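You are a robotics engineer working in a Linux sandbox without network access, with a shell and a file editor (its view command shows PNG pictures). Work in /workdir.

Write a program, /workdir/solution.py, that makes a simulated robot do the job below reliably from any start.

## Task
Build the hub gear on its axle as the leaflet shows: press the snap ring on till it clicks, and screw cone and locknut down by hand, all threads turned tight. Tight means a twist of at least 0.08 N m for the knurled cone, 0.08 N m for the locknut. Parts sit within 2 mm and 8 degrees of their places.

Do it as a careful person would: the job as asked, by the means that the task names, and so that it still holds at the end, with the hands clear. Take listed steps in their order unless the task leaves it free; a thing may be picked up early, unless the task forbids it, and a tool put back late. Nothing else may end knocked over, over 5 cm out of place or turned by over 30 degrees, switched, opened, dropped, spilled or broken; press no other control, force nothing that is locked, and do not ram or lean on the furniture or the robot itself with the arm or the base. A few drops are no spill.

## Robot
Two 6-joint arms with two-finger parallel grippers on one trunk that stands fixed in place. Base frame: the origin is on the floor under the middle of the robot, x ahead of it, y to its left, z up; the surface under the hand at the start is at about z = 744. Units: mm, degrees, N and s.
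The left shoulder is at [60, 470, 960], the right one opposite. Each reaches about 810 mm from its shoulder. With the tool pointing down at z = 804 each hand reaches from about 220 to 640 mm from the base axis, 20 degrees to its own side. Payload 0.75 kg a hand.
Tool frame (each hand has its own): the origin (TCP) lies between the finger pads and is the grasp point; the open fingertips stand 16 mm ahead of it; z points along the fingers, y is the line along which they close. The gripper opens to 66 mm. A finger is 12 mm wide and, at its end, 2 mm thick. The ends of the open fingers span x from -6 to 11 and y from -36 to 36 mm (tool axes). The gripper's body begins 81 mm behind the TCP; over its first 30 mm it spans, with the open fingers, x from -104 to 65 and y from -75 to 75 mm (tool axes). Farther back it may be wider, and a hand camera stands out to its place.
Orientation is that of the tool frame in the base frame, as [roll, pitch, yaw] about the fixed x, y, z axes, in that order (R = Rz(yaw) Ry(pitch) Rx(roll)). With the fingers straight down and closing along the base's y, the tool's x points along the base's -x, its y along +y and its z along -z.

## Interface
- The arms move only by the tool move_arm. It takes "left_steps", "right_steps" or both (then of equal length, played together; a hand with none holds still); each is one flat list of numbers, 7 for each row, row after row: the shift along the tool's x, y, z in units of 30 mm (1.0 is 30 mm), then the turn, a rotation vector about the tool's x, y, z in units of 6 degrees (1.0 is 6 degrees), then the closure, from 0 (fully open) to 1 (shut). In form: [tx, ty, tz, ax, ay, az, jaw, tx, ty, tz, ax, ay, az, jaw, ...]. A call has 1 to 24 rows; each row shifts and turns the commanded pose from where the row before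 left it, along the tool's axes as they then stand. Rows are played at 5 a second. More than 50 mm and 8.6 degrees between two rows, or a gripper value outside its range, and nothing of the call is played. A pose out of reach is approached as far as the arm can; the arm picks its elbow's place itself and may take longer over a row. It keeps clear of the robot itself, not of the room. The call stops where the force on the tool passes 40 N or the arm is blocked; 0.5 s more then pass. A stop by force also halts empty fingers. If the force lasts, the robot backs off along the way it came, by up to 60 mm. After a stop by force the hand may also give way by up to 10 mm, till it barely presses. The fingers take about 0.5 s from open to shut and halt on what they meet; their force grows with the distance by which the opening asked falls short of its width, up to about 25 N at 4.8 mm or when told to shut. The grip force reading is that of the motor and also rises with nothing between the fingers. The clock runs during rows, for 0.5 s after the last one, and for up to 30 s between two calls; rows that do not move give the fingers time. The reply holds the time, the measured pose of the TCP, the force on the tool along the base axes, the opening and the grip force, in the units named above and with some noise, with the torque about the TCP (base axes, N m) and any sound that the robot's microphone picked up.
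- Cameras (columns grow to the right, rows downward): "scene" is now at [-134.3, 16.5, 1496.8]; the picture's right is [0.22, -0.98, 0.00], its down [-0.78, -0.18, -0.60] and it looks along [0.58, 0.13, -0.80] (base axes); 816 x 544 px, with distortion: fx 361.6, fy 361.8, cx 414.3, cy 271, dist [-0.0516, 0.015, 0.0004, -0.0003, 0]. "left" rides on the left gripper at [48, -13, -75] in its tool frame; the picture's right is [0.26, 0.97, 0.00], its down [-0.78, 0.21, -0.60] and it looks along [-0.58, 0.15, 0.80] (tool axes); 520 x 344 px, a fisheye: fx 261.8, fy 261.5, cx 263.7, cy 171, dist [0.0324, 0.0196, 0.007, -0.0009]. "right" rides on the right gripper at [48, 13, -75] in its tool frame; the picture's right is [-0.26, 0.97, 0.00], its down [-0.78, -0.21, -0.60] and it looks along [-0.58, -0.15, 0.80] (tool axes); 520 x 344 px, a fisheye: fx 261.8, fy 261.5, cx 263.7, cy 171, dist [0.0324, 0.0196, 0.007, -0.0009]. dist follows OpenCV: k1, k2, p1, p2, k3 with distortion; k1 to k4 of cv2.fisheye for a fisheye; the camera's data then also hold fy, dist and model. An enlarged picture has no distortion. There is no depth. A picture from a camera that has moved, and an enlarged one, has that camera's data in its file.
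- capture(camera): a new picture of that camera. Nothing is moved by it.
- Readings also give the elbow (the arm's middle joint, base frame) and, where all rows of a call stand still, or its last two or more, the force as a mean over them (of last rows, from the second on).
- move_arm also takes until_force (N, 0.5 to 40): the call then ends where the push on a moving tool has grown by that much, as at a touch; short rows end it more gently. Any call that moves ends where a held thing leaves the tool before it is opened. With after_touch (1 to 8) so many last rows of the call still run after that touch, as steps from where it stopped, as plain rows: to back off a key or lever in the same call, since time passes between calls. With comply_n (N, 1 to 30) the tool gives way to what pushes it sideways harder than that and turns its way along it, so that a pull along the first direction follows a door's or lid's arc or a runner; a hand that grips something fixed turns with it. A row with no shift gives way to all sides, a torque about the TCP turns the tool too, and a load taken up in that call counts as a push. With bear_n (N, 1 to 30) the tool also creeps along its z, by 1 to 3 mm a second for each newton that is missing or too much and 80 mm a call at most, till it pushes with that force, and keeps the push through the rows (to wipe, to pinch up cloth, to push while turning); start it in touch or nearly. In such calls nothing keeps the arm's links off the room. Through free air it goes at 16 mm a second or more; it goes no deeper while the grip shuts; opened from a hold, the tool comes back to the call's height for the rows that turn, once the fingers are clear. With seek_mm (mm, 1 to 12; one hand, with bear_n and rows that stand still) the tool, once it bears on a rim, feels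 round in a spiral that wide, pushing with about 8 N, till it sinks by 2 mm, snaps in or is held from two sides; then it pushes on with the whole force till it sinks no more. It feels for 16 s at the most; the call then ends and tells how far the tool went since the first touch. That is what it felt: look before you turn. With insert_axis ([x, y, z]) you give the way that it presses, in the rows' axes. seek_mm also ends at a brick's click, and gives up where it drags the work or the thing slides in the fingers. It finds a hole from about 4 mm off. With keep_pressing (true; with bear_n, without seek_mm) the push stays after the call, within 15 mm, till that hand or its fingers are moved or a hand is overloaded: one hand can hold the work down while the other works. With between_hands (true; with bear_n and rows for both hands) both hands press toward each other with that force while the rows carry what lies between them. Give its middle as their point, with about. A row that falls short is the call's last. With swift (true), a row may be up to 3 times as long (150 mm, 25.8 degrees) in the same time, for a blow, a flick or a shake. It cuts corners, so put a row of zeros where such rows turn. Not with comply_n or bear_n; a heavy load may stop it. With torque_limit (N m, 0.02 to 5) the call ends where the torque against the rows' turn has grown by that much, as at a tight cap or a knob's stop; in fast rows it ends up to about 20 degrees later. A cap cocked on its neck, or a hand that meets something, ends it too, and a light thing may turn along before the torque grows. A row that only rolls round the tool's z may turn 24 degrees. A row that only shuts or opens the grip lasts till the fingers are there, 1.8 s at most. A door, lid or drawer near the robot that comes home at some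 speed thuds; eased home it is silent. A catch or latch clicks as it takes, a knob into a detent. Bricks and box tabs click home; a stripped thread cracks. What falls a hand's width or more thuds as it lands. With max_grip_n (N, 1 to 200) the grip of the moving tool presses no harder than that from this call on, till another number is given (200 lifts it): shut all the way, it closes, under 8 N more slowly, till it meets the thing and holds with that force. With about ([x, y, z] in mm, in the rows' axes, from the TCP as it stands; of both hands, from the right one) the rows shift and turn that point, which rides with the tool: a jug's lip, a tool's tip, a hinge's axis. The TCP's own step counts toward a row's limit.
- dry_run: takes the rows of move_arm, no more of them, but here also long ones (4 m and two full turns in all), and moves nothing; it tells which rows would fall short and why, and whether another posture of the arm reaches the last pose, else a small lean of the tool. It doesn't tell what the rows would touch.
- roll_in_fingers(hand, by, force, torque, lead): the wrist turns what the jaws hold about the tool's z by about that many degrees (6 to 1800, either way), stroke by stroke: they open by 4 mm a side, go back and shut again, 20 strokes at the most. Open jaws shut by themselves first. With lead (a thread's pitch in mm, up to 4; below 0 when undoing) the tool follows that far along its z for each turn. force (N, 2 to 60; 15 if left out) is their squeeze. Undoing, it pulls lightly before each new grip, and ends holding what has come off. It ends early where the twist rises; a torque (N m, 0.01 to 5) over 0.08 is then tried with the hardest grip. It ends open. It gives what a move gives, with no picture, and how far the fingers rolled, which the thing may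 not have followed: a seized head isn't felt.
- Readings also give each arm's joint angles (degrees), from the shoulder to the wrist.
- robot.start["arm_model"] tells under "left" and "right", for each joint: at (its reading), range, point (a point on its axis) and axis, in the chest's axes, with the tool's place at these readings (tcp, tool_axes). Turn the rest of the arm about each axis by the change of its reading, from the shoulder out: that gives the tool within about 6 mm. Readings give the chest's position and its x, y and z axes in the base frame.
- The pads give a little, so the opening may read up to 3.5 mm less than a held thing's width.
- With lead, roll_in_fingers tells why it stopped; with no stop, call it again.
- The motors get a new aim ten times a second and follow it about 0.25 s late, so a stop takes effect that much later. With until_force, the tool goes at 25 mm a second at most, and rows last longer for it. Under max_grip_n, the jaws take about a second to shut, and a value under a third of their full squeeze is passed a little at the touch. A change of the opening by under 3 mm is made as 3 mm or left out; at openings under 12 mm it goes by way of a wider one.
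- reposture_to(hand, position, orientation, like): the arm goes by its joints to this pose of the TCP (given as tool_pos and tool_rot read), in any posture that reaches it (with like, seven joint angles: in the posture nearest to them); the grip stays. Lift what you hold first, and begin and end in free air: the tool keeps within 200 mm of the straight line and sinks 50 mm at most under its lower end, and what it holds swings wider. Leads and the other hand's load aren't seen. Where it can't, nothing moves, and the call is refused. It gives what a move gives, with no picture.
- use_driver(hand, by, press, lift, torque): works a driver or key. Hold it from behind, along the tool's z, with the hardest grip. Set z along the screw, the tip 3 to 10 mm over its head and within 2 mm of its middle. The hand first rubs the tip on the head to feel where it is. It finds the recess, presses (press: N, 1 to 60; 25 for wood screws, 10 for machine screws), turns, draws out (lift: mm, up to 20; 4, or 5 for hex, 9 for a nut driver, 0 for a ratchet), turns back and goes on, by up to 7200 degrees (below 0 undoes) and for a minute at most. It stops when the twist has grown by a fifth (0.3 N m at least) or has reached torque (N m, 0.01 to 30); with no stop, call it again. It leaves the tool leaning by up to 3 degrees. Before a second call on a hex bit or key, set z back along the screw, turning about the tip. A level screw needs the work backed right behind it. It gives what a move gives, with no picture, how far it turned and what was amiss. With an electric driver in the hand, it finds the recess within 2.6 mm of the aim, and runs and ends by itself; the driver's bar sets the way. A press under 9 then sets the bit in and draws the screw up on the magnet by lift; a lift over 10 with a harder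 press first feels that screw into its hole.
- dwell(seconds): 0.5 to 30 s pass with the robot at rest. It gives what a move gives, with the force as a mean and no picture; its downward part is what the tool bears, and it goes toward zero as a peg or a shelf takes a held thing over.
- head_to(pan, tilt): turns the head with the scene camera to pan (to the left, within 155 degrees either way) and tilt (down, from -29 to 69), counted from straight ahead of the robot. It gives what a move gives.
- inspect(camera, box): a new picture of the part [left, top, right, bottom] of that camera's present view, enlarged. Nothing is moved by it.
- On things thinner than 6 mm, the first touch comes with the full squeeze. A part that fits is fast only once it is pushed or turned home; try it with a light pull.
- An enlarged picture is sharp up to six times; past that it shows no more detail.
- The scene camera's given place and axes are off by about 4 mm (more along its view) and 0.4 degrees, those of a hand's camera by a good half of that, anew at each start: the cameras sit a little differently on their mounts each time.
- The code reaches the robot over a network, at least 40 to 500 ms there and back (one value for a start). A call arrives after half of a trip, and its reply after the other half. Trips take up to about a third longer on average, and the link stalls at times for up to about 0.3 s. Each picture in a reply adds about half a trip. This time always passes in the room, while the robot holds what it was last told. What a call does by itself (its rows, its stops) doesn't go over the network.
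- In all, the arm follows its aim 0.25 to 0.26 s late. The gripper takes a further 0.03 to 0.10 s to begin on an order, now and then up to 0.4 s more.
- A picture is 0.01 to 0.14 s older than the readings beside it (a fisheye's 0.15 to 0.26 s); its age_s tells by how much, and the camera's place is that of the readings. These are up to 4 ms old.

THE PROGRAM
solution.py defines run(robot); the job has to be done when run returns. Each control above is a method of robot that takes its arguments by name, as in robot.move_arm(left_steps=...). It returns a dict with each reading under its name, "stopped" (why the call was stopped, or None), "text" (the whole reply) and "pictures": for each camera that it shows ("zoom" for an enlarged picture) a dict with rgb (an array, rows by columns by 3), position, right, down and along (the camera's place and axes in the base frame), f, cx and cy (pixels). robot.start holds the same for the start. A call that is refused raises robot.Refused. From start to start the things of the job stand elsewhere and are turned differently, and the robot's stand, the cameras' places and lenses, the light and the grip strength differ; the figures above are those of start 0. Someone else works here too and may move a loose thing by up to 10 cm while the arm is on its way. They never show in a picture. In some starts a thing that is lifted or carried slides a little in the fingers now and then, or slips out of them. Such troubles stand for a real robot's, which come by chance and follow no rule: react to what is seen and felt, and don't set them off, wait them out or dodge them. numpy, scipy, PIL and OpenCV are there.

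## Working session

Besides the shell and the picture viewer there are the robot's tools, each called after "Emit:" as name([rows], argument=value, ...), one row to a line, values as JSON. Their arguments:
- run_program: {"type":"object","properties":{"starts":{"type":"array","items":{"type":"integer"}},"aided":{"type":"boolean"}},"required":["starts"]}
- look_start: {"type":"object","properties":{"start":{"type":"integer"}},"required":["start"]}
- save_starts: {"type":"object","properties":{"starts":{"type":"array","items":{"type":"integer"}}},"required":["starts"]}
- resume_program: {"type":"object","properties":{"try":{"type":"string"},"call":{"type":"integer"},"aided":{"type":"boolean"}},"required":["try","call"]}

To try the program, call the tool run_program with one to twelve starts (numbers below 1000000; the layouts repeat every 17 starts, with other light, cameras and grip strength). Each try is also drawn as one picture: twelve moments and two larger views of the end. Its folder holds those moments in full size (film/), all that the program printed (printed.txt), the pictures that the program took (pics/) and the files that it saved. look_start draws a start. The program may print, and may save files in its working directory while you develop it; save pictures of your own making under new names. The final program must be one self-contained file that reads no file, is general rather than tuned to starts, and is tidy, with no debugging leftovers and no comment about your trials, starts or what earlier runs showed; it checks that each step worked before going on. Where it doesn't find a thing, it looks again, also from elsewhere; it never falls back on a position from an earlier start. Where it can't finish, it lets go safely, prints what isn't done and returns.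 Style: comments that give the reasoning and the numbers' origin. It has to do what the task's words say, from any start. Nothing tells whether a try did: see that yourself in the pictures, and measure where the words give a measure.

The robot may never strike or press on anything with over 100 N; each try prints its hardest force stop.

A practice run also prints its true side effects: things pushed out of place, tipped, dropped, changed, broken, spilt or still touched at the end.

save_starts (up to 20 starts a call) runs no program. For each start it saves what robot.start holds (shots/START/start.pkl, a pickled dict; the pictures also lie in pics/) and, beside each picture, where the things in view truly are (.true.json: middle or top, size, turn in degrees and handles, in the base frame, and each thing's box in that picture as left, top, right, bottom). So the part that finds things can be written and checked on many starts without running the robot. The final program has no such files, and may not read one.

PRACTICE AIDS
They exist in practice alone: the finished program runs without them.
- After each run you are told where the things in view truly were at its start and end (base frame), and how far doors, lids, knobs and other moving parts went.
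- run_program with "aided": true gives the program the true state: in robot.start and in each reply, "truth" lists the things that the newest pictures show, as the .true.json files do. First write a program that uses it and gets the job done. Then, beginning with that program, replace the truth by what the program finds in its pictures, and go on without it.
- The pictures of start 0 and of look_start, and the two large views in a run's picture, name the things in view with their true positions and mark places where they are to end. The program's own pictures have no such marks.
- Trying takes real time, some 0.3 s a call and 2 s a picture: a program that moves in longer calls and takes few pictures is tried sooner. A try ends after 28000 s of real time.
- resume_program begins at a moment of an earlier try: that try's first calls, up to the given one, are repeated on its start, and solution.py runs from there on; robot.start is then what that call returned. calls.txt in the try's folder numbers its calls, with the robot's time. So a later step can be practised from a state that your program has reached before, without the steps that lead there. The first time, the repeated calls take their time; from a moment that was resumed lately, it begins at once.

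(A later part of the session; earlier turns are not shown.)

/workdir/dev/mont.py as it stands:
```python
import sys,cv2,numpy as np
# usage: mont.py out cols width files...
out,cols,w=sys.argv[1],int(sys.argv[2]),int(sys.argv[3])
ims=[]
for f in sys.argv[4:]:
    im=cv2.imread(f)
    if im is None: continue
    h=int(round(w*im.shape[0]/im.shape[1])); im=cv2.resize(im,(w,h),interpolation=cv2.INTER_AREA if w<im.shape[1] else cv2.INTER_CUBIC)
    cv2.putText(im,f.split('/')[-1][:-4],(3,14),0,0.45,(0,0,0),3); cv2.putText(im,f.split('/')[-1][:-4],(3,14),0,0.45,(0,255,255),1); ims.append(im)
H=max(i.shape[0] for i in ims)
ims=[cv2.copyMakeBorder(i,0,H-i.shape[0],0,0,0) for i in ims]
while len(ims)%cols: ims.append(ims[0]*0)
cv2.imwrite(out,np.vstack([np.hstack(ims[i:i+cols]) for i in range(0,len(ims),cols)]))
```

View /workdir/m0.jpg

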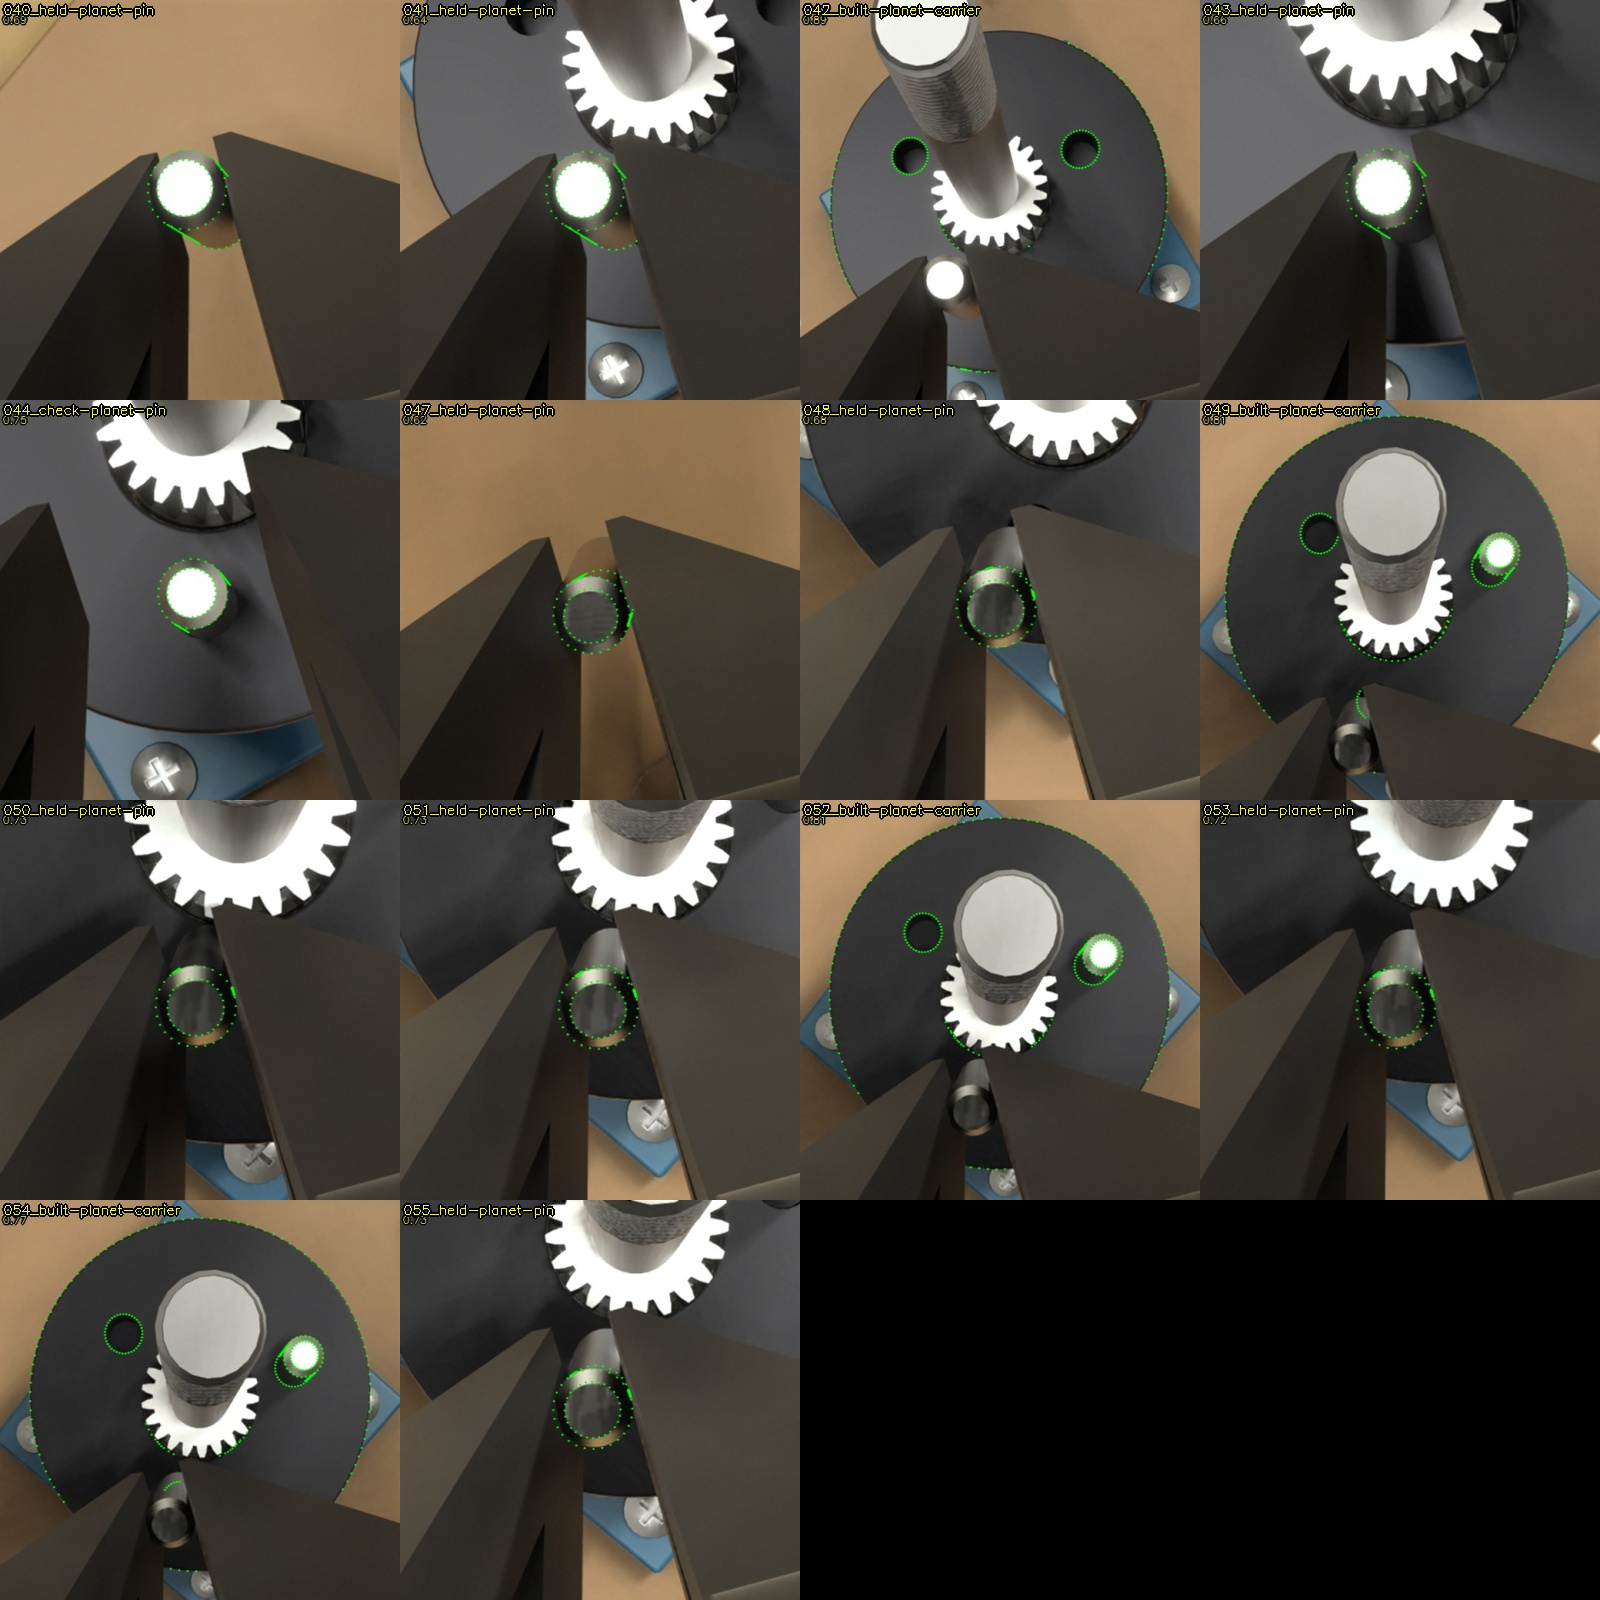

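```bash
cd /workdir/runs/053_start54; python3 ../../dev/mont.py /workdir/m0.jpg 4 400 dbg/045* dbg/046* dbg/058* dbg/059* dbg/060* dbg/061* dbg/062* dbg/066* dbg/070* dbg/074* $(ls dbg/*built-planet-carrier* | tail -4) $(ls dbg/*check-planet-gear* | tail -2); cat ../../src/20_vision.py
```

```text
# ---------------------------------------------------------------------------------------------
# Seeing. Each thing is a wire model; its pose is found by laying the wires on the picture's
# edges. This needs no colour thresholds, so the light and the cameras' colour casts matter little.
# ---------------------------------------------------------------------------------------------

CHANCE = 0.25  # how well a wrong pose's edges match at best, on average


class Shape:
    """Edges to look for, and the solids that can hide them, in the thing's own frame."""

    def __init__(self):
        self.points, self.tangents = np.zeros((0, 3)), np.zeros((0, 3))
        self.tags = np.zeros(0, int)
        self.barrels, self.tubes, self.blocks = [], [], []

    def _edge(self, points, tangents, tag):
        self.points = np.vstack([self.points, points])
        self.tangents = np.vstack([self.tangents, unit(tangents)])
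        self.tags = np.append(self.tags, np.full(len(points), tag))
        return self

    def circle(self, radius, z, at=(0, 0), tag=0, span=(0, 360), step=1.0):
        count = max(6, int(np.clip(2 * math.pi * radius / step, 28, 120) * (span[1] - span[0]) / 360))
        a = (span[0] + (np.arange(count) + 0.5) / count * (span[1] - span[0])) * DEG
        c, s = np.cos(a), np.sin(a)
        return self._edge(np.stack([at[0] + radius * c, at[1] + radius * s, 0 * a + z], 1),
                          np.stack([-s, c, 0 * a], 1), tag)

    def line(self, a, b, tag=0, step=1.0):
        a, b = np.asarray(a, float), np.asarray(b, float)
        count = max(1, int(round(norm(b - a) / step)))
        t = (np.arange(count)[:, None] + 0.5) / count
        return self._edge(a + t * (b - a), np.tile(b - a, (count, 1)), tag)

    def outline(self, corners, z, tag=0, step=1.0):
        for a, b in zip(corners, np.roll(corners, -1, 0)):
            self.line([a[0], a[1], z], [b[0], b[1], z], tag, step)
        return self

    def barrel(self, radius, z0, z1, at=(0, 0), tag=0):
        """A cylinder's two side contours, which depend on where it is seen from."""
        self.barrels.append((radius, z0, z1, np.asarray(at, float), tag))
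        return self

    def tube(self, inner, outer, z0, z1, at=(0, 0)):
        self.tubes.append((inner, outer, z0, z1, np.asarray(at, float)))
        return self

    def block(self, corners):
        """A convex solid, kept as its faces' planes."""
        self.blocks.append(ConvexHull(np.asarray(corners, float)).equations)
        return self

    def prism(self, corners, z0, z1):
        return self.block([[x, y, z] for x, y in corners for z in (z0, z1)])

    def add(self, other, T):
        """Take in another shape that stands upright at T, but for its tagged edges."""
        plain, z = other.tags == 0, T[2, 3]
        self._edge(apply(T, other.points[plain]), other.tangents[plain] @ T[:3, :3].T, 0)
        self.barrels += [(r, z0 + z, z1 + z, apply(T, [*at, 0])[:2], 0) for r, z0, z1, at, tag in other.barrels if not tag]
        self.tubes += [(r0, r1, z0 + z, z1 + z, apply(T, [*at, 0])[:2]) for r0, r1, z0, z1, at in other.tubes]
        self.blocks += [planes @ inverse(T) for planes in other.blocks]
        return self

    def edges(self, eye):
        points, tangents, tags = [self.points], [self.tangents], [self.tags]
        for radius, z0, z1, at, tag in self.barrels:
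            way = eye[:2] - at
            if norm(way) > 1.2 * radius:
                count = int(np.clip((z1 - z0) / 0.8, 3, 30))
                z = z0 + (np.arange(count) + 0.5) / count * (z1 - z0)
                for side in (-1, 1):
                    foot = polar(radius, heading(way) + side * math.acos(radius / norm(way)) / DEG)
                    points.append(foot + [at[0], at[1], 0] + z[:, None] * UP)
                    tangents.append(np.tile(UP, (count, 1)))
                    tags.append(np.full(count, tag))
        return np.vstack(points), np.vstack(tangents), np.concatenate(tags)

    def holds(self, points):
        """Which points lie more than a mm deep in one of the solids."""
        held = np.zeros(len(points), bool)
        for inner, outer, z0, z1, at in self.tubes:
            r, z = np.linalg.norm(points[:, :2] - at, axis=1), points[:, 2]
            held |= (r > inner + (inner > 0)) & (r < outer - 1) & (z > z0 + 1) & (z < z1 - 1)
        for planes in self.blocks:
            held |= (points @ planes[:, :3].T + planes[:, 3]).max(1) < -1
        return held

    def hides(self, points, eye, grow):
        """Which points lie behind one of the solids, these being grown by so many mm."""
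        way = eye - points
        hidden = np.zeros(len(points), bool)
        rise = np.where(np.abs(way[:, 2]) < 1e-6, 1e-6, way[:, 2])
        for inner, outer, z0, z1, at in self.tubes:
            ta, tb = (z0 - grow - points[:, 2]) / rise, (z1 + grow - points[:, 2]) / rise
            t0, t1 = np.maximum(np.minimum(ta, tb), 0), np.minimum(np.maximum(ta, tb), 1)
            p, w = points[:, :2] - at, way[:, :2]
            nearest = np.minimum(np.maximum(-(p * w).sum(1) / ((w * w).sum(1) + 1e-9), t0), t1)
            r0, r1, least = (np.linalg.norm(p + t[:, None] * w, axis=1) for t in (t0, t1, nearest))
            hidden |= (t0 < t1) & (least < outer + grow) & (np.maximum(r0, r1) > inner - grow - (inner == 0))
        for planes in self.blocks:
            out, rate = points @ planes[:, :3].T + planes[:, 3] - grow, way @ planes[:, :3].T
            t = -out / np.where(np.abs(rate) < 1e-9, 1e-9, rate)
            hidden |= np.where(rate < 0, t, 0).max(1).clip(0) < np.where(rate >= 0, t, 1).min(1).clip(None, 1)
        return hidden


class View:
    """An enlarged picture (it has no distortion) with the pose that its camera is taken to have."""

    def __init__(self, picture, camera=None):
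        self.camera = camera_pose(picture) if camera is None else camera
        self.f, self.centre = picture["f"], np.array([picture["cx"], picture["cy"]])
        self.rgb = np.asarray(picture["rgb"], np.float32)
        self.size = np.array(self.rgb.shape[1::-1])
        # The square root evens out the contrast of dark and of bright parts.
        self.image = cv2.GaussianBlur(16 * np.sqrt(self.rgb + 8), (0, 0), 0.8)
        self._fields = {}

    def project(self, points):
        p = (np.asarray(points, float) - self.camera[:3, 3]) @ self.camera[:3, :3]
        return self.f * p[..., :2] / np.maximum(p[..., 2:], 1.0) + self.centre

    def ray(self, pixel):
        return self.camera[:3, :3] @ np.append((np.asarray(pixel) - self.centre) / self.f, 1)

    def on_level(self, pixel, z):
        way = self.ray(pixel)
        return self.camera[:3, 3] + way * (z - self.camera[2, 3]) / way[2]

    def scale(self, point):
        """Pixels per mm at a point."""
        return self.f / max(1.0, (point - self.camera[:3, 3]) @ self.camera[:3, 2])

    def inside(self, pixels, margin=3):
        return ((pixels > margin) & (pixels < self.size - 1 - margin)).all(-1)

    def sample(self, pixels, image=None):
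        pixels = np.asarray(pixels, np.float32)
        flat = pixels.reshape(len(pixels), -1, 2)
        got = cv2.remap(self.image if image is None else image, flat[..., 0], flat[..., 1],
                        cv2.INTER_LINEAR, borderMode=cv2.BORDER_REPLICATE)
        return got.reshape(pixels.shape[:-1] + (-1,))

    def field(self, shrink):
        if shrink not in self._fields:
            small = cv2.resize(self.image, None, fx=1 / shrink, fy=1 / shrink, interpolation=cv2.INTER_AREA)
            self._fields[shrink] = edge_field(small)
        return self._fields[shrink]

    def visible(self, shape, T, others=(), tags=None):
        """The shape's edge points (base frame) that nothing hides, with their tangents."""
        eye = apply(inverse(T), self.camera[:3, 3])
        points, tangents, tag = shape.edges(eye)
        keep = ~shape.hides(points, eye, -0.08)
        if tags is not None:
            keep &= np.isin(tag, tags)
        points, tangents, tag = apply(T, points[keep]), tangents[keep] @ T[:3, :3].T, tag[keep]
        keep = (points - self.camera[:3, 3]) @ self.camera[:3, 2] > 10
        for other, place, grow in others:
            back = inverse(place)
            keep &= ~other.hides(apply(back, points), apply(back, self.camera[:3, 3]), grow)
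        return points[keep], tangents[keep], tag[keep]

    def normals(self, points, tangents):
        pixels = self.project(points)
        along = unit(self.project(points + 0.1 * tangents) - pixels)
        return pixels, np.stack([-along[:, 1], along[:, 0]], 1)


def camera_pose(picture):
    u, _, vt = np.linalg.svd(np.stack([picture[k] for k in ("right", "down", "along")], 1))
    return pose(picture["position"], u @ vt)


def edge_field(image, floor=2.5):
    """Each pixel's edge direction as a doubled angle, so that dark-to-light and light-to-dark
    count alike. Its length saturates, so a faint true edge counts about as much as a glaring one."""
    gx, gy = (cv2.Sobel(image, cv2.CV_32F, *d, scale=1 / 8) for d in ((1, 0), (0, 1)))
    xx, yy, xy = (gx * gx).mean(2), (gy * gy).mean(2), (gx * gy).mean(2)
    return np.dstack([xx - yy, 2 * xy]) / (xx + yy + floor ** 2)[..., None]


def doubled(normals):
    return np.stack([normals[:, 0] ** 2 - normals[:, 1] ** 2, 2 * normals[:, 0] * normals[:, 1]], 1)


def slide_scores(field, pixels, normals, reach):
    """How well the edges fit for every shift of up to so many pixels."""
    low = np.floor(pixels.min(0)).astype(int)
    cell = np.round(pixels - low).astype(int)
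    pattern = np.zeros((cell[:, 1].max() + 1, cell[:, 0].max() + 1, 2), np.float32)
    np.add.at(pattern, (cell[:, 1], cell[:, 0]), doubled(normals) / len(pixels))
    move = np.float32([[1, 0, reach - low[0]], [0, 1, reach - low[1]]])
    window = cv2.warpAffine(field, move, (pattern.shape[1] + 2 * reach, pattern.shape[0] + 2 * reach),
                            flags=cv2.INTER_NEAREST)
    return cv2.matchTemplate(window, pattern, cv2.TM_CCORR)


def slide(view, shape, guesses, reach_mm, others=(), tags=None, shrink=2):
    """The best of the guessed poses, each shifted across the line of sight to where it fits best.
    The edges' evidence is summed, or a pose would win merely by hiding those that do not fit."""
    best = (-np.inf, guesses[0])
    for T in guesses:
        points, tangents, _ = view.visible(shape, T, others, tags)
        if len(points) < 8:
            continue
        middle = points.mean(0)
        scale = view.scale(middle)
        reach = int(reach_mm * scale / shrink) + 1
        pixels, normals = view.normals(points, tangents)
        keep = view.inside(pixels, -reach * shrink)
        if keep.sum() < 8:
            continue
        scores = slide_scores(view.field(shrink), (pixels[keep] + 0.5) / shrink - 0.5, normals[keep], reach)
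        row, column = np.unravel_index(scores.argmax(), scores.shape)
        total = (scores[row, column] - CHANCE) * keep.sum()
        if total > best[0]:
            best = (total, shifted(T, view.camera[:3, :2] @ [column - reach, row - reach] * shrink / scale))
    return best[1]


def matches(view, shape, T, others=()):
    """For each edge point in view, how well an edge of the picture runs along it, from -1 to 1."""
    pixels, normals = view.normals(*view.visible(shape, T, others)[:2])
    keep = view.inside(pixels)
    if keep.sum() < 8:
        return np.zeros(1)
    shrink = 1 if view.scale(T[:3, 3]) < 5 else 2
    found = view.sample((pixels[keep] + 0.5) / shrink - 0.5, view.field(shrink))
    return (found * doubled(normals[keep])).sum(1)


def agreement(view, shape, T, others=()):
    """About 0.8 for a right pose."""
    return float(matches(view, shape, T, others).mean())


def evidence(view, shape, T, others=()):
    return float((matches(view, shape, T, others) - CHANCE).sum())


def nearest_edges(view, pixels, normals, reach):
    """Along each normal: the offset of the likeliest edge, and that edge's strength."""
    steps = np.arange(-math.ceil(reach) - 2, math.ceil(reach) + 2.1, 0.5)
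    along = np.stack([normals[:, 1], -normals[:, 0]], 1)
    line = pixels[:, None] + steps[None, :, None] * normals[:, None]
    profile = sum(view.sample(line + k * along[:, None]) for k in (-1.5, 0, 1.5)) / 3
    slope = np.sqrt(((profile[:, 2:] - profile[:, :-2]) ** 2).mean(2))
    steps, mid = steps[2:-2], slope[:, 1:-1]
    peak = (mid >= slope[:, :-2]) & (mid > slope[:, 2:])
    merit = peak * mid / (mid + 6) * np.exp(-0.5 * (steps / (0.7 * reach)) ** 2)
    k, rows = merit.argmax(1), np.arange(len(pixels))
    a, b, c = slope[rows, k], slope[rows, k + 1], slope[rows, k + 2]
    offset = steps[k] + 0.25 * np.clip((a - c) / np.minimum(a - 2 * b + c, -1e-6), -1, 1)
    return offset, b * peak[rows, k]


class Fit:
    """A fitted pose, with the share of the edges that were found and the pose's covariance
    (shift of the thing's origin in mm, then turn about it in degrees; base axes)."""

    def __init__(self, T, share=0.0, count=0, info=None, prior=None):
        self.T, self.share, self.count = T, share, count
        self.info = np.zeros((6, 6)) if info is None else info
        self.cov = np.eye(6) * 1e4 if prior is None else np.linalg.inv(self.info + prior)


def spread(shift, lean, yaw, height=None):
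    """The information matrix of a guess with these standard deviations."""
    return np.diag(1 / np.array([shift, shift, shift if height is None else height, lean, lean, yaw]) ** 2)


def pose_step(T, start):
    return np.append(T[:3, 3] - start[:3, 3], rotvec(T[:3, :3] @ start[:3, :3].T))


def stepped(T, step):
    return pose(T[:3, 3] + step[:3], rot(step[3:]) @ T[:3, :3])


def refine(sights, shape, T, prior, expected=None, tags=None, reaches=(8, 5, 3, 3, 2, 2)):
    """Robust least squares of a shape's pose on the edges in one or more (view, hiders) pairs.
    The prior is the information matrix of the expected pose."""
    expected = T if expected is None else expected
    fit = Fit(T)
    for reach in reaches:
        rows, offsets, strengths = [], [], []
        for view, others in sights:
            points, tangents, _ = view.visible(shape, T, others, tags)
            pixels, normals = view.normals(points, tangents)
            keep = view.inside(pixels)
            if keep.any():
                points, pixels, normals = points[keep], pixels[keep], normals[keep]
                offset, strength = nearest_edges(view, pixels, normals, reach)
                rate = np.stack([((view.project(points + 0.01 * e) - pixels) * normals).sum(1) / 0.01
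                                 for e in np.eye(3)], 1)
                rows.append(np.hstack([rate, np.cross(points - T[:3, 3], rate) * DEG]))
                offsets.append(offset)
                strengths.append(strength)
        if sum(map(len, rows)) < 8:
            return Fit(T)
        J, offset, strength = np.vstack(rows), np.concatenate(offsets), np.concatenate(strengths)
        # Neighbouring points share their errors (bevels, glints), so one counts as 1.5 px.
        trust = strength ** 2 / (strength ** 2 + 2.5 ** 2) / 1.5 ** 2
        step = np.zeros(6)
        for _ in range(4):
            weight = trust * np.clip(1 - ((offset - J @ step) / (0.9 * reach)) ** 2, 0, 1) ** 2
            info = J.T @ (J * weight[:, None])
            step = np.linalg.solve(info + prior, J.T @ (weight * offset) - prior @ pose_step(T, expected))
        T = stepped(T, step)
        found = (np.abs(offset - J @ step) < 1.0) & (strength > 1.5)
        fit = Fit(T, float(found.mean()), int(found.sum()), info, prior)
    return fit
```

View /workdir/m0.jpg

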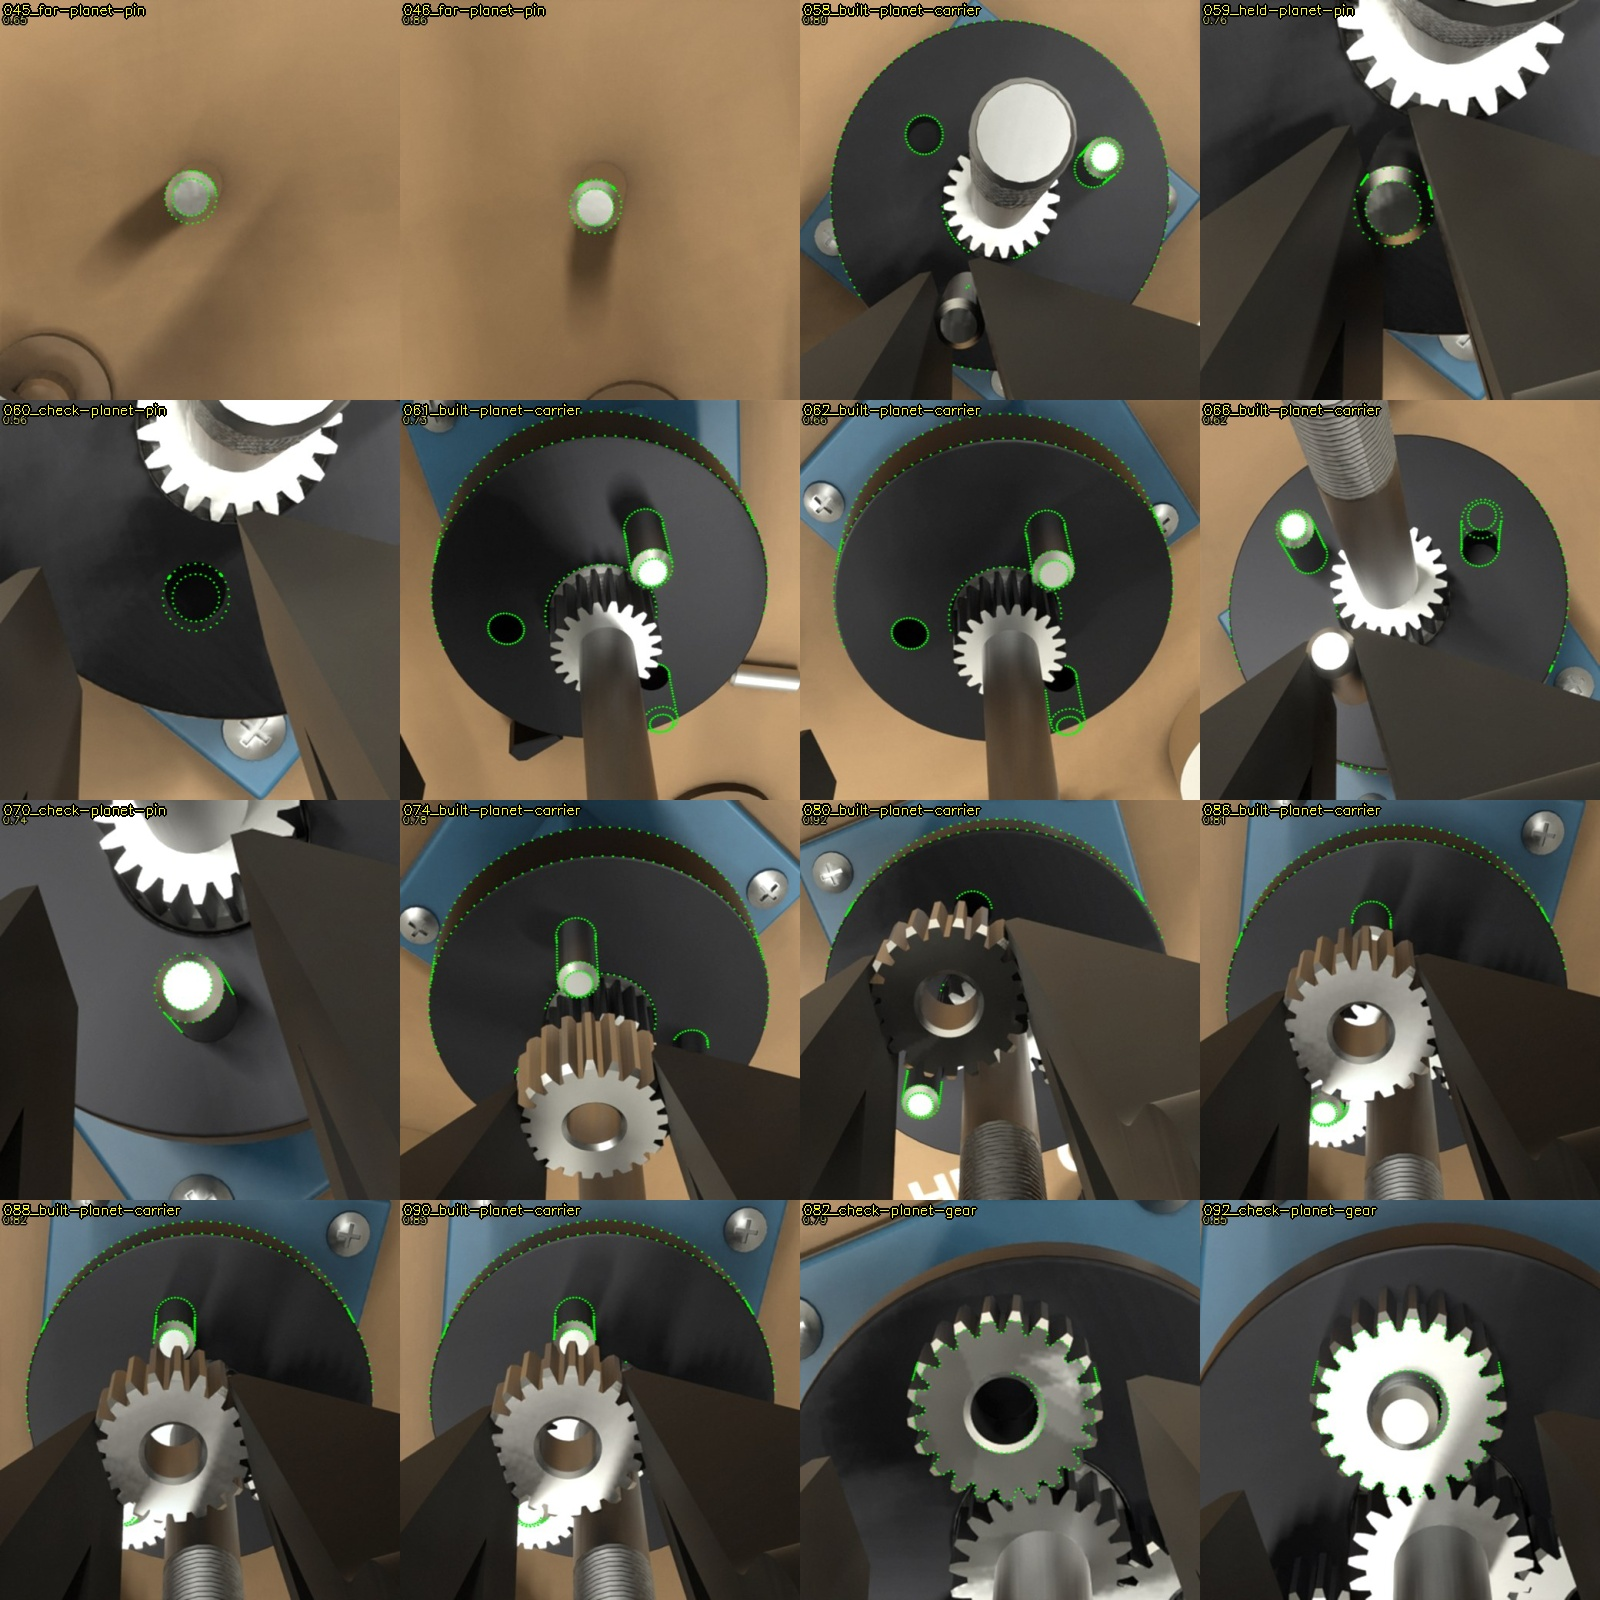

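```bash
cd /workdir; sed -n 1,175p src/55_finding.py
```

```text
# ---------------------------------------------------------------------------------------------
# Finding things. Colour says where a thing might be; its edges decide whether it is there.
# ---------------------------------------------------------------------------------------------

# Log ratios red/green and green/blue, and log brightness, all relative to the mat, so that the
# light and the camera's cast drop out: mean and spread, measured on the kit.
TONES = {"mat": ((0, 0, -0.15), (0.06, 0.09, 0.35)), "steel": ((-0.2, -0.26, 0.3), (0.07, 0.09, 0.35)),
         "black": ((-0.19, -0.29, -1.1), (0.13, 0.17, 0.4)), "blue": ((-0.6, -0.65, -0.4), (0.2, 0.2, 0.5)),
         "brass": ((0, 0.6, 0), (0.12, 0.3, 0.45)), "bronze": ((0.35, 0.55, -0.25), (0.14, 0.3, 0.4))}


def level_grid(frame, xs, ys, z, step):
    x, y = np.meshgrid(np.arange(*xs, step), np.arange(*ys, step), indexing="ij")
    return apply(frame, np.stack([x, y, 0 * x + z], -1))


def tone_maps(view, axle):
    """For each tone, how likely each pixel of a wide view is to have it."""
    pixels = view.project(level_grid(axle, *MAT, 0, 4).reshape(-1, 3))
    pixels = pixels[view.inside(pixels)]
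    if len(pixels) < 50:
        return None
    rgb = cv2.GaussianBlur(view.rgb, (0, 0), 1.0) + 6
    colours = view.sample(pixels, rgb)
    brown = colours[(colours[:, 0] > 1.1 * colours[:, 1]) & (colours[:, 1] > 1.15 * colours[:, 2])]
    if len(brown) < 50:
        return None
    d = np.log(rgb / np.median(brown, 0))
    features = np.dstack([d[..., 0] - d[..., 1], d[..., 1] - d[..., 2], d.mean(2)])
    likes = {name: np.exp(-0.5 * (((features - mean) / scatter) ** 2).sum(2)).astype(np.float32)
             for name, (mean, scatter) in TONES.items()}
    total = sum(likes.values()) + 0.01
    return {name: like / total for name, like in likes.items()}


def find_axle(view):
    """The axle stand is the teal plate that has the bare axle on it and brown mat around it."""
    r, g, b = np.moveaxis(np.log(cv2.GaussianBlur(view.rgb, (0, 0), 1.5) + 6), 2, 0)
    _, _, stats, middles = cv2.connectedComponentsWithStats(((g - r > 0.2) & (b - r > 0.35)).astype(np.uint8))
    best = (0.45, None)
    for area, middle in zip(stats[1:, cv2.CC_STAT_AREA], middles[1:]):
        point = view.on_level(middle, TABLE)
        if not 600 < area / view.scale(point) ** 2 < 12000:
            continue
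        around = view.project([point + polar(65, a) for a in range(0, 360, 10)])
        red, green, _ = np.median(view.sample(around, view.rgb), 0)
        if red > 1.08 * green:
            T = slide(view, AXLE, [pose(point, rot_z(a)) for a in range(-40, 41, 4)], 25, shrink=1)
            T[:3, 3] = view.on_level(view.project(T[:3, 3]), TABLE)
            T = refine([(view, ())], AXLE, T, spread(10, 0.3, 4, 0.01), reaches=(3, 2, 2)).T
            score = agreement(view, AXLE, T)
            if score > best[0]:
                best = (score, pose(T[:3, 3], rot_z(yaw_of(T))))
    return best[1]


def resting_poses(kind, point, axle, doubt):
    """The ways in which a part can rest near a point: on the mat, on its peg, or leaning on a peg."""
    poses = [pose([point[0], point[1], axle[2, 3]])]
    for owner, x, y, radius, seat, _, _ in PEGS:
        peg = apply(axle, [x, y, 0])
        way = poses[0][:3, 3] - peg
        if owner is kind and norm(way) < doubt + 8 + 1.5 * seat:
            poses.append(pose(peg + seat * UP))
        if radius - doubt < norm(way) < radius + kind.radius + doubt and kind not in (PIN, PAWL_KIND):
            lean = min(math.atan2(seat, norm(way) - radius + kind.radius) / DEG, 25)
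            poses.append(turned(poses[0], lean * np.cross(UP, unit(way)), poses[0][:3, 3] + kind.radius * unit(way)))
    return poses


def can_rest(kind, T, axle):
    """A part that lies level is either centred on its peg or clear of all pegs."""
    on_peg, through_peg = False, False
    for owner, x, y, radius, seat, _, _ in PEGS:
        way = T[:3, 3] - apply(axle, [x, y, 0])
        on_peg |= owner is kind and norm(way[:2]) < 4
        through_peg |= norm(way[:2]) < radius + 0.4 * kind.radius
    return lean_of(T) > 4 or (on_peg if T[2, 3] > axle[2, 3] + 2.5 else not through_peg)


def yawed(kind, poses, step=1.5):
    """Each of the poses in so many yaws that the part's rim moves by about `step` mm between them."""
    count = max(4, round(kind.period * DEG * kind.radius / step)) if kind.period else 1
    return [T @ pose(rotation=rot_z(k * kind.period / count)) for T in poses for k in range(count)]


def twists(kind, T, span, step=0.6):
    """T in yaws up to a span to either side, the part's rim moving by `step` mm between them."""
    angle = step / kind.radius / DEG
    count = round(min(span, kind.period / 2) / angle)
    return [T @ pose(rotation=rot_z(k * angle)) for k in sorted(range(-count, count + 1), key=abs)]


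def lock_on(view, shape, guesses, reach, hiders, prior, place=None):
    """The pose of a shape in a close-up, first coarsely, then finely. The prior draws it toward the
    place where it is expected, or else toward the best guess."""
    T = slide(view, shape, guesses, reach, hiders, shrink=max(2, round(view.scale(guesses[0][:3, 3]) / 4)))
    expected = T if place is None else pose(place[:3, 3], T[:3, :3])
    return refine([(view, hiders)], shape, T, prior, expected, reaches=(7, 5, 4, 3, 2, 2)).T


def likeliest(view, shape, T, rivals, hiders):
    """T, unless a rival pose fits clearly better."""
    rival = max(rivals, key=lambda other: evidence(view, shape, other, hiders))
    return rival if evidence(view, shape, rival, hiders) > 1.15 * evidence(view, shape, T, hiders) + 4 else T


def by_lugs(view, kind, T, hiders):
    """The sprocket's 13 teeth look alike; only its lugs tell which is which."""
    turns = [T @ pose(rotation=rot_z(k * 360 / 13)) for k in range(13 if kind is SPROCKET else 1)]
    return max(turns, key=lambda T: evidence(view, kind.shape, T, hiders))


def ring_filter(inner, outer):
    """Responds with 1 to a ring of one tone whose hole and surroundings have other tones."""
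    r = np.hypot(*np.mgrid[-1:1:(2 * int(outer + 6) + 1) * 1j, -1:1:(2 * int(outer + 6) + 1) * 1j]) * int(outer + 6)
    ring, rest = (r >= inner) & (r <= outer), ((r > outer + 2.5) & (r < outer + 6)) | (r < inner - 3)
    return (ring / ring.sum() - rest / rest.sum()).astype(np.float32)


def spot(view, axle, kinds, hiders=()):
    """Candidates for parts of these kinds in a wide view, as (merit, kind, pose)."""
    tones, found = tone_maps(view, axle), []
    if tones is None:
        return found
    shrink = max(1, round(view.scale(view.on_level(view.size / 2, TABLE)) / 2.5))
    for kind in kinds:
        inner, outer, z = kind.face
        grid = level_grid(axle, *(np.add(span, (-50, 50)) for span in MAT), z + 3, 1.0)
        pixels = view.project(grid)
        # A glint can wash out a part's own tone; it is then at least unlike the mat.
        top = view.sample(pixels, np.maximum(tones[kind.tone], 0.4 * (1 - tones["mat"])))[..., 0] * view.inside(pixels, 0)
        response = cv2.filter2D(top, -1, ring_filter(inner, outer), borderType=cv2.BORDER_CONSTANT)
        response *= view.inside(pixels, 0.8 * outer * view.scale(axle[:3, 3]))
        for _ in range(12 if kind is PIN else kind.count + 3):
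            cell = np.unravel_index(response.argmax(), response.shape)
            colour = float(response[cell])
            if colour < 0.2:
                break
            cv2.circle(response, (int(cell[1]), int(cell[0])), int(outer + 4), 0, -1)
            T = locate(view, kind, view.on_level(pixels[cell], axle[2, 3] + z), axle, hiders, 5, shrink)
            found.append((agreement(view, kind.shape, T, hiders) + 0.4 * colour, kind, T))
    return found


def locate(view, kind, point, axle, hiders, doubt, shrink):
    """The best pose of a part that rests within `doubt` mm of a point."""
    best = (-1.0, pose(point))
    for rest in resting_poses(kind, point, axle, doubt):
        T = slide(view, kind.shape, yawed(kind, [rest], 2.5), doubt, hiders, shrink=shrink)
        T = slide(view, kind.shape, twists(kind, T, 1.3 / kind.radius / DEG), 1.5, hiders, shrink=shrink)
        T[:3, 3] = view.on_level(view.project(T[:3, 3]), rest[2, 3])
        flat = lean_of(rest) < 1
        T = refine([(view, hiders)], kind.shape, T, spread(3, 1 if flat else 4, 8, 0.5 if flat else 1),
                   reaches=np.array([3, 2, 1.5]) * shrink).T
        T = by_lugs(view, kind, T, hiders)
        score = agreement(view, kind.shape, T, hiders) - 0.2 * (not can_rest(kind, T, axle))
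        if score > best[0]:
            best = (score, T)
    return best[1]


def settled(kind, R, point, floor):
    """The pose of a part in an attitude, with its middle over a point, resting on a level."""
    T = pose(rotation=R)
    return shifted(T, np.append((point - kind.middle(T))[:2], floor - kind.lowest(T)))


def second_best(scores):
    """One picture can deceive, so of several views it takes two to show a thing."""
    return np.sort(scores, 0)[-min(len(scores), 2)]


def bar_contrast(view, hiders, grid, step, yaws):
    """For each yaw and each point of a level grid, how much bluer a pin's footprint is there than
```

```bash
cd /workdir; f=runs/053_start60/log.txt; n=$(grep -n "choose sprocket driver" $f | head -1 | cut -d: -f1); sed -n "${n},$((n+75))p" $f | cut -c1-200; echo; f=runs/053_start53/log.txt;  n=$(grep -n "choose gear ring" $f | head -1 | cut -d: -f1); m=$(grep -n "choose sprocket driver" $f | head -1 | cut -d: -f1); sed -n "${n},${m}p" $f | grep -E "built|check|attempt|sink|choose" | cut -c1-150
```

```text
  choose sprocket driver direct 1.7 pick 0.7 seat 0.8 lean 9
    loose sprocket driver score 0.86 lean 9 [ 1.34 -0.75 -1.29] [ 447.16 -248.86  746.58]
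  pick sprocket driver right cost 1.7 b 6 tilt -10 turn 0 lift 0.0 slope 0
    approach [ 0.2 -0.  -1.5] [0.5 0.3 0.8] [0.3 0.1 0.4] [-0.2 -0.8 -0.1] elbow 94 [0.22 0.07 1.  ]
    shut: miss [ 0.2  -0.77 -0.15] 
    shut: width 33.6 of 34.4
    held sprocket driver score 0.87 w 33.6 [-0.16 -0.06 -0.05  0.27 -0.38 -0.25]
    heard thud
STOPPED stopped in row 8 (right hand): the held thing left the tool; the commanded pose is now the measured one time_s: 1130.2
left_tool_pos: [301.2, 431.6, 1013.9]
left_tool_rot: [179.1, 1.6, 178.2]
left_ft_force: [-0.1, 0.1, 0.0]
left_torque: [-0.01, -0.01, 0.0]
left_gripper_width: 65.9
left_finger_force: 0.1
left_joint angles: [9.9, -21.9, 0.0, 121.0, -1.1, 79.5, 8.3]
left_elbow: [4.0, 480.1, 1261.0]
right
Trouble: the right arm was stopped: stopped in row 8 (right hand): the held thing left the tool; the commanded pose is now the measured one.
== checkpoint t_673 call 673
   lost ['sprocket driver']
   examine [ 480.3  -129.79  828.71] []
   examine [ 472.31 -130.77  749.49] []
   examine [442.49 -11.7  749.49] []
   examine [ 418.75 -163.55  749.49] []
   examine [ 458.02 -277.45  749.49] [('sprocket driver', 205, np.float64(0.78), 180, array([ 456., -275.,  756.]))]
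   missing []
  choose sprocket driver direct inf pick 0.7 seat 0.8 lean 180
    loose sprocket driver score 0.66 lean 180 [ 0.08 -0.61  0.01] [ 456.37 -276.05  767.17]
  pick sprocket driver right cost 7.6 b 90 tilt -136 turn 0 lift 0.0 slope 0
    approach [-0.1  0.9 -2.5] [-0.8 -0.9 -0.8] [-0.7 -0.3  0. ] [-0.3  0.5 -0.3] elbow 125 [0.22 0.14 1.  ]
    shut: miss [-0.55  0.24 -0.27] 
    shut: width 41.3 of 34.4
Trouble: the fingers did not get hold of the sprocket driver.
== checkpoint t_745 call 745
   lost ['sprocket driver']
   examine [ 456.38 -276.06  756.17] [('sprocket driver', 210, np.float64(0.79), 180, array([ 456., -276.,  756.]))]
   missing []
  choose sprocket driver direct inf pick 0.8 seat 0.8 lean 180
    loose sprocket driver score 0.93 lean 180 [-0.06 -0.79 -0.25] [ 456.34 -276.96  767.05]
  pick sprocket driver right cost 7.6 b 30 tilt 140 turn 240 lift 0.0 slope 0
    redo [-0.8 -0.4 -0.8] [-0.3  0.2  0.1] [ 2.  -0.6  4.5]
    redo [ 0.3 -1.5 -0.8] [-0.3 -0.7 -0.4] [ 1.5 -0.7  4.7]
    approach [ 1.4  0.8 -1.2] [-0.3  1.   0.7] [1.9 0.4 4.7] [-1.1  0.1 -2.6] elbow 111 [0.22 0.14 1.  ]
    shut: miss [-0.83 -0.67 -2.64] 
    shut: width 38.7 of 34.4
Trouble: the fingers did not get hold of the sprocket driver.
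== checkpoint t_785 call 785
   lost ['sprocket driver']
   examine [ 456.39 -276.96  756.05] [('sprocket driver', 216, np.float64(0.85), 180, array([ 462., -282.,  757.]))]
   missing []
  choose sprocket driver direct inf pick 0.8 seat 0.8 lean 180
    loose sprocket driver score 0.92 lean 180 [ 0.17 -0.74 -0.14] [ 462.45 -283.11  767.4 ]
  pick sprocket driver right cost 7.9 b 36 tilt 140 turn 240 lift 0.0 slope 0
    redo [ 0.6  1.4 -0.2] [-0.4  0.5 -0.5] [ 1.  -1.3  2.4]
    redo [-0.1  0.1 -0.2] [-0.2  0.3 -0.2] [ 1.7 -2.   3.6]
    approach [ 0.1  0.5 -1.1] [ 0.7 -0.1  0.6] [ 3.2 -0.4  4.5] [ 7.3 -0.7 10.4] elbow 128 [0.22 0.14 1.  ]
    shut: miss [ 6.46  3.45 10.36] 
    redo [-0.   0.6 -1.2] [0.6 1.3 0. ] [2.7 0.4 4.8]
    redo [ 0.5 -0.   0.2] [-0.2 -0.1 -0.7] [ 2.7 -0.3  4.6]
    approach [-0.   2.2 -0.5] [ 0.  -0.1 -0.5] [ 3.2 -0.3  4.5] [ 7.3 -0.8 10.3] elbow 128 [0.22 0.14 1.  ]
    shut: miss [ 6.54  3.39 10.34] 
    redo [-0.1  0.2 -0.1] [-0.5 -0.  -0.3] [ 2.2 -0.2  4.3]
    redo [ 0.3  0.  -0.3] [ 0.6 -0.1 -0.1] [2.5 0.  4.5]
    approach [-0.   0.5 -0.8] [-0.5  0.2 -0.1] [ 2.3 -0.5  4.5] [-1.7 -1.7 -2. ] elbow 128 [0.22 0.14 1.  ]
    shut: miss [-0.43 -2.34 -2.  ] 
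    shut: width 0.0 of 34.4
Trouble: the fingers did not get hold of the sprocket driver.
== checkpoint t_854 call 854
   lost ['sprocket driver', 'dust ring']
   found dust ring 1.16 [  59.63 -164.46    7.89] 0 0
   examine [ 540.04 -294.22  754.88] [('dust ring', 325, np.float64(0.84), 0, array([ 540., -294.,  755.]))]
   examine [ 462.51 -283.1   756.4 ] []
   examine [ 480.3  -129.79  828.71] []
   examine [ 470.86 -130.1   749.49] []
   examine [442.49 -11.7  749.49] []

  choose gear ring direct 6.3 pick 1.5 seat 1.5 lean 0
    sink -1:0.0 -2:1.4 [-0.13  0.67]
    attempt 0: above -1.1 lift 0.0 mouth 0
== checkpoint 08_531 call 531
  choose gear ring direct 3.0 pick 1.3 seat 1.5 lean 0
    sink 70:0.0 66:-0.8 61:-1.7 57:-1.0 52:-0.5 48:-1.3 43:-0.7 39:-1.2 34:-0.3 30:-0.0 25:-0.3 21:-0.5 16:-0.4 12:-0.1 7:-1.0 3:-0.7 -2:0.8 [-0.55 -0
    attempt 0: above -0.8 lift 0.0 mouth 71
    check gear ring score 0.76 [-0.55 -1.32  1.02  0.11 -0.35  0.21]
== checkpoint 09_580 call 580
  choose pawl direct 2.7 pick 0.9 seat 1.6 lean 0
    built gear ring score 0.78 [  -1.23   -0.57   -0.82   -0.02    0.19 -179.45]
    sink 5:0.0 1:4.4 [-0.88  1.34]
    attempt 0: above 5.1 lift 0.0 mouth 5
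    built gear ring score 0.77 [  -1.15   -0.55   -0.72   -0.01    0.16 -179.52]
    sink 6:0.0 2:1.7 -1:4.3 [1.23 0.57]
    attempt 1: above 3.5 lift 0.0 mouth 5
    built gear ring score 0.77 [  -1.14   -0.43   -0.77   -0.06    0.05 -179.49]
    sink 5:0.0 0:4.2 [0.9  2.61]
    attempt 2: above 4.2 lift 0.0 mouth 5
    built gear ring score 0.77 [  -0.94   -0.46   -0.6    -0.12    0.07 -179.85]
    sink 4:0.0 -0:4.5 [-0.51  2.78]
    attempt 3: above 4.3 lift 0.0 mouth 5
    built gear ring score 0.78 [ -0.79  -0.29  -0.79   0.05  -0.15 179.97]
    sink 4:0.0 -0:0.2 -2:2.2 [ 0.94 -0.41]
    attempt 4: above -0.3 lift 0.0 mouth 5
    check pawl score 0.83 [ 0.38 -0.21  2.64  0.03 -0.17  0.02]
== checkpoint 10_678 call 678
  choose pawl direct 3.3 pick 0.8 seat 2.1 lean 1
    built gear ring score 0.74 [  0.02  -0.57  -0.75   0.25  -0.15 179.99]
    sink 4:0.0 -1:4.3 [1.8  0.18]
    attempt 0: above 3.6 lift 0.0 mouth 5
    built gear ring score 0.75 [   0.08   -0.36    0.27   -0.4     0.46 -179.34]
    sink 4:0.0 -0:2.5 -2:4.4 [ 1.95 -0.97]
    attempt 1: above 2.4 lift 0.0 mouth 5
    built gear ring score 0.76 [  -0.11   -0.33   -0.59   -0.34    0.45 -178.51]
    sink 4:0.0 -1:4.0 [2.07 1.29]
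    attempt 2: above 3.4 lift 0.0 mouth 5
    built gear ring score 0.72 [   0.03   -0.46   -0.66   -0.31    0.27 -178.1 ]
    sink 5:0.0 1:2.7 -1:4.4 [ 1.46 -1.41]
    attempt 3: above 3.4 lift 0.0 mouth 5
    built gear ring score 0.77 [   0.12   -0.62   -0.57   -0.4     0.38 -177.52]
    sink 5:0.0 0:3.3 -3:5.9 [ 3.44 -0.06]
    attempt 4: above 3.3 lift 0.0 mouth 5
    built gear ring score 0.77 [   0.48   -0.18   -0.85   -0.32    0.15 -175.29]
    sink 4:0.0 -1:4.1 -3:5.8 [1.07 2.21]
    attempt 5: above 3.2 lift 0.0 mouth 5
    built gear ring score 0.66 [   0.7    -0.01   -0.66    0.06    0.16 -175.42]
    sink 4:0.0 -1:4.0 -3:5.8 [ 2.7  -0.95]
    attempt 6: above 3.1 lift 0.0 mouth 5
    built gear ring score 0.75 [   0.77    0.06   -0.86   -0.35    0.21 -173.09]
    sink 4:0.0 -0:3.6 -3:5.8 [3.41 2.77]
    attempt 7: above 3.2 lift 0.0 mouth 5
    built gear ring score 0.68 [   0.6     0.     -0.78   -0.23    0.08 -171.69]
    sink 5:0.0 1:2.8 -3:6.1 -4:3.1 [-1.38  0.18]
    attempt 8: above -1.3 lift 0.0 mouth 5
    check pawl score 0.95 [ 0.69  0.2   3.07 -1.07  0.24 -0.5 ]
== checkpoint 11_830 call 830
  choose bronze clutch direct 3.6 pick 1.2 seat 2.4 lean 0
    sink 55:0.0 50:0.5 46:3.3 45:4.3 [1.03 0.5 ]
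    attempt 0: above 49.6 lift 2.0 mouth 54
    sink 51:0.0 47:0.4 42:0.3 38:0.2 34:0.3 30:0.7 26:2.1 24:1.1 20:1.7 17:0.0 13:1.1 10:0.4 5:-0.8 1:-0.9 [0.07 0.27]
    attempt 1: above 0.0 lift 2.0 mouth 54
    check bronze clutch score 0.74 [0.09 0.05 3.81 0.09 0.12 0.13]
== checkpoint 12_897 call 897
  choose ball ring direct 10.1 pick 6.1 seat 1.6 lean 0
    built gear ring score 0.90 [   0.08    0.84   -0.1    -0.02    0.13 -169.72]
    sink 13:0.0 8:1.1 5:0.5 1:1.6 -2:2.2 [0.13 0.3 ]
    attempt 0: above 0.2 lift 0.0 mouth 13
    check ball ring score 0.87 [-0.03  0.35  1.33  0.32 -0.11  0.  ]
== checkpoint 13_933 call 933
  choose ball cage direct 5.1 pick 0.9 seat 2.6 lean 14
    built ball ring score 0.78 [   0.36   -0.09   -0.84   -0.28   -0.13 -107.91]
    sink 0:0.0 [ 0.58 -0.99]
    attempt 0: above 0.2 lift 3.0 mouth 5
    built ball ring score 0.78 [   0.59   -0.18   -0.66   -0.28   -0.13 -107.91]
    sink 1:0.0 -0:-0.6 [ 0.97 -0.6 ]
    attempt 1: above -0.9 lift 3.0 mouth 5
    check ball cage score 0.87 [-0.37 -0.11  1.63  0.01 -0.28  0.63]
== checkpoint 14_979 call 979
  choose sprocket driver direct 2.0 pick 0.7 seat 1.1 lean 0
```

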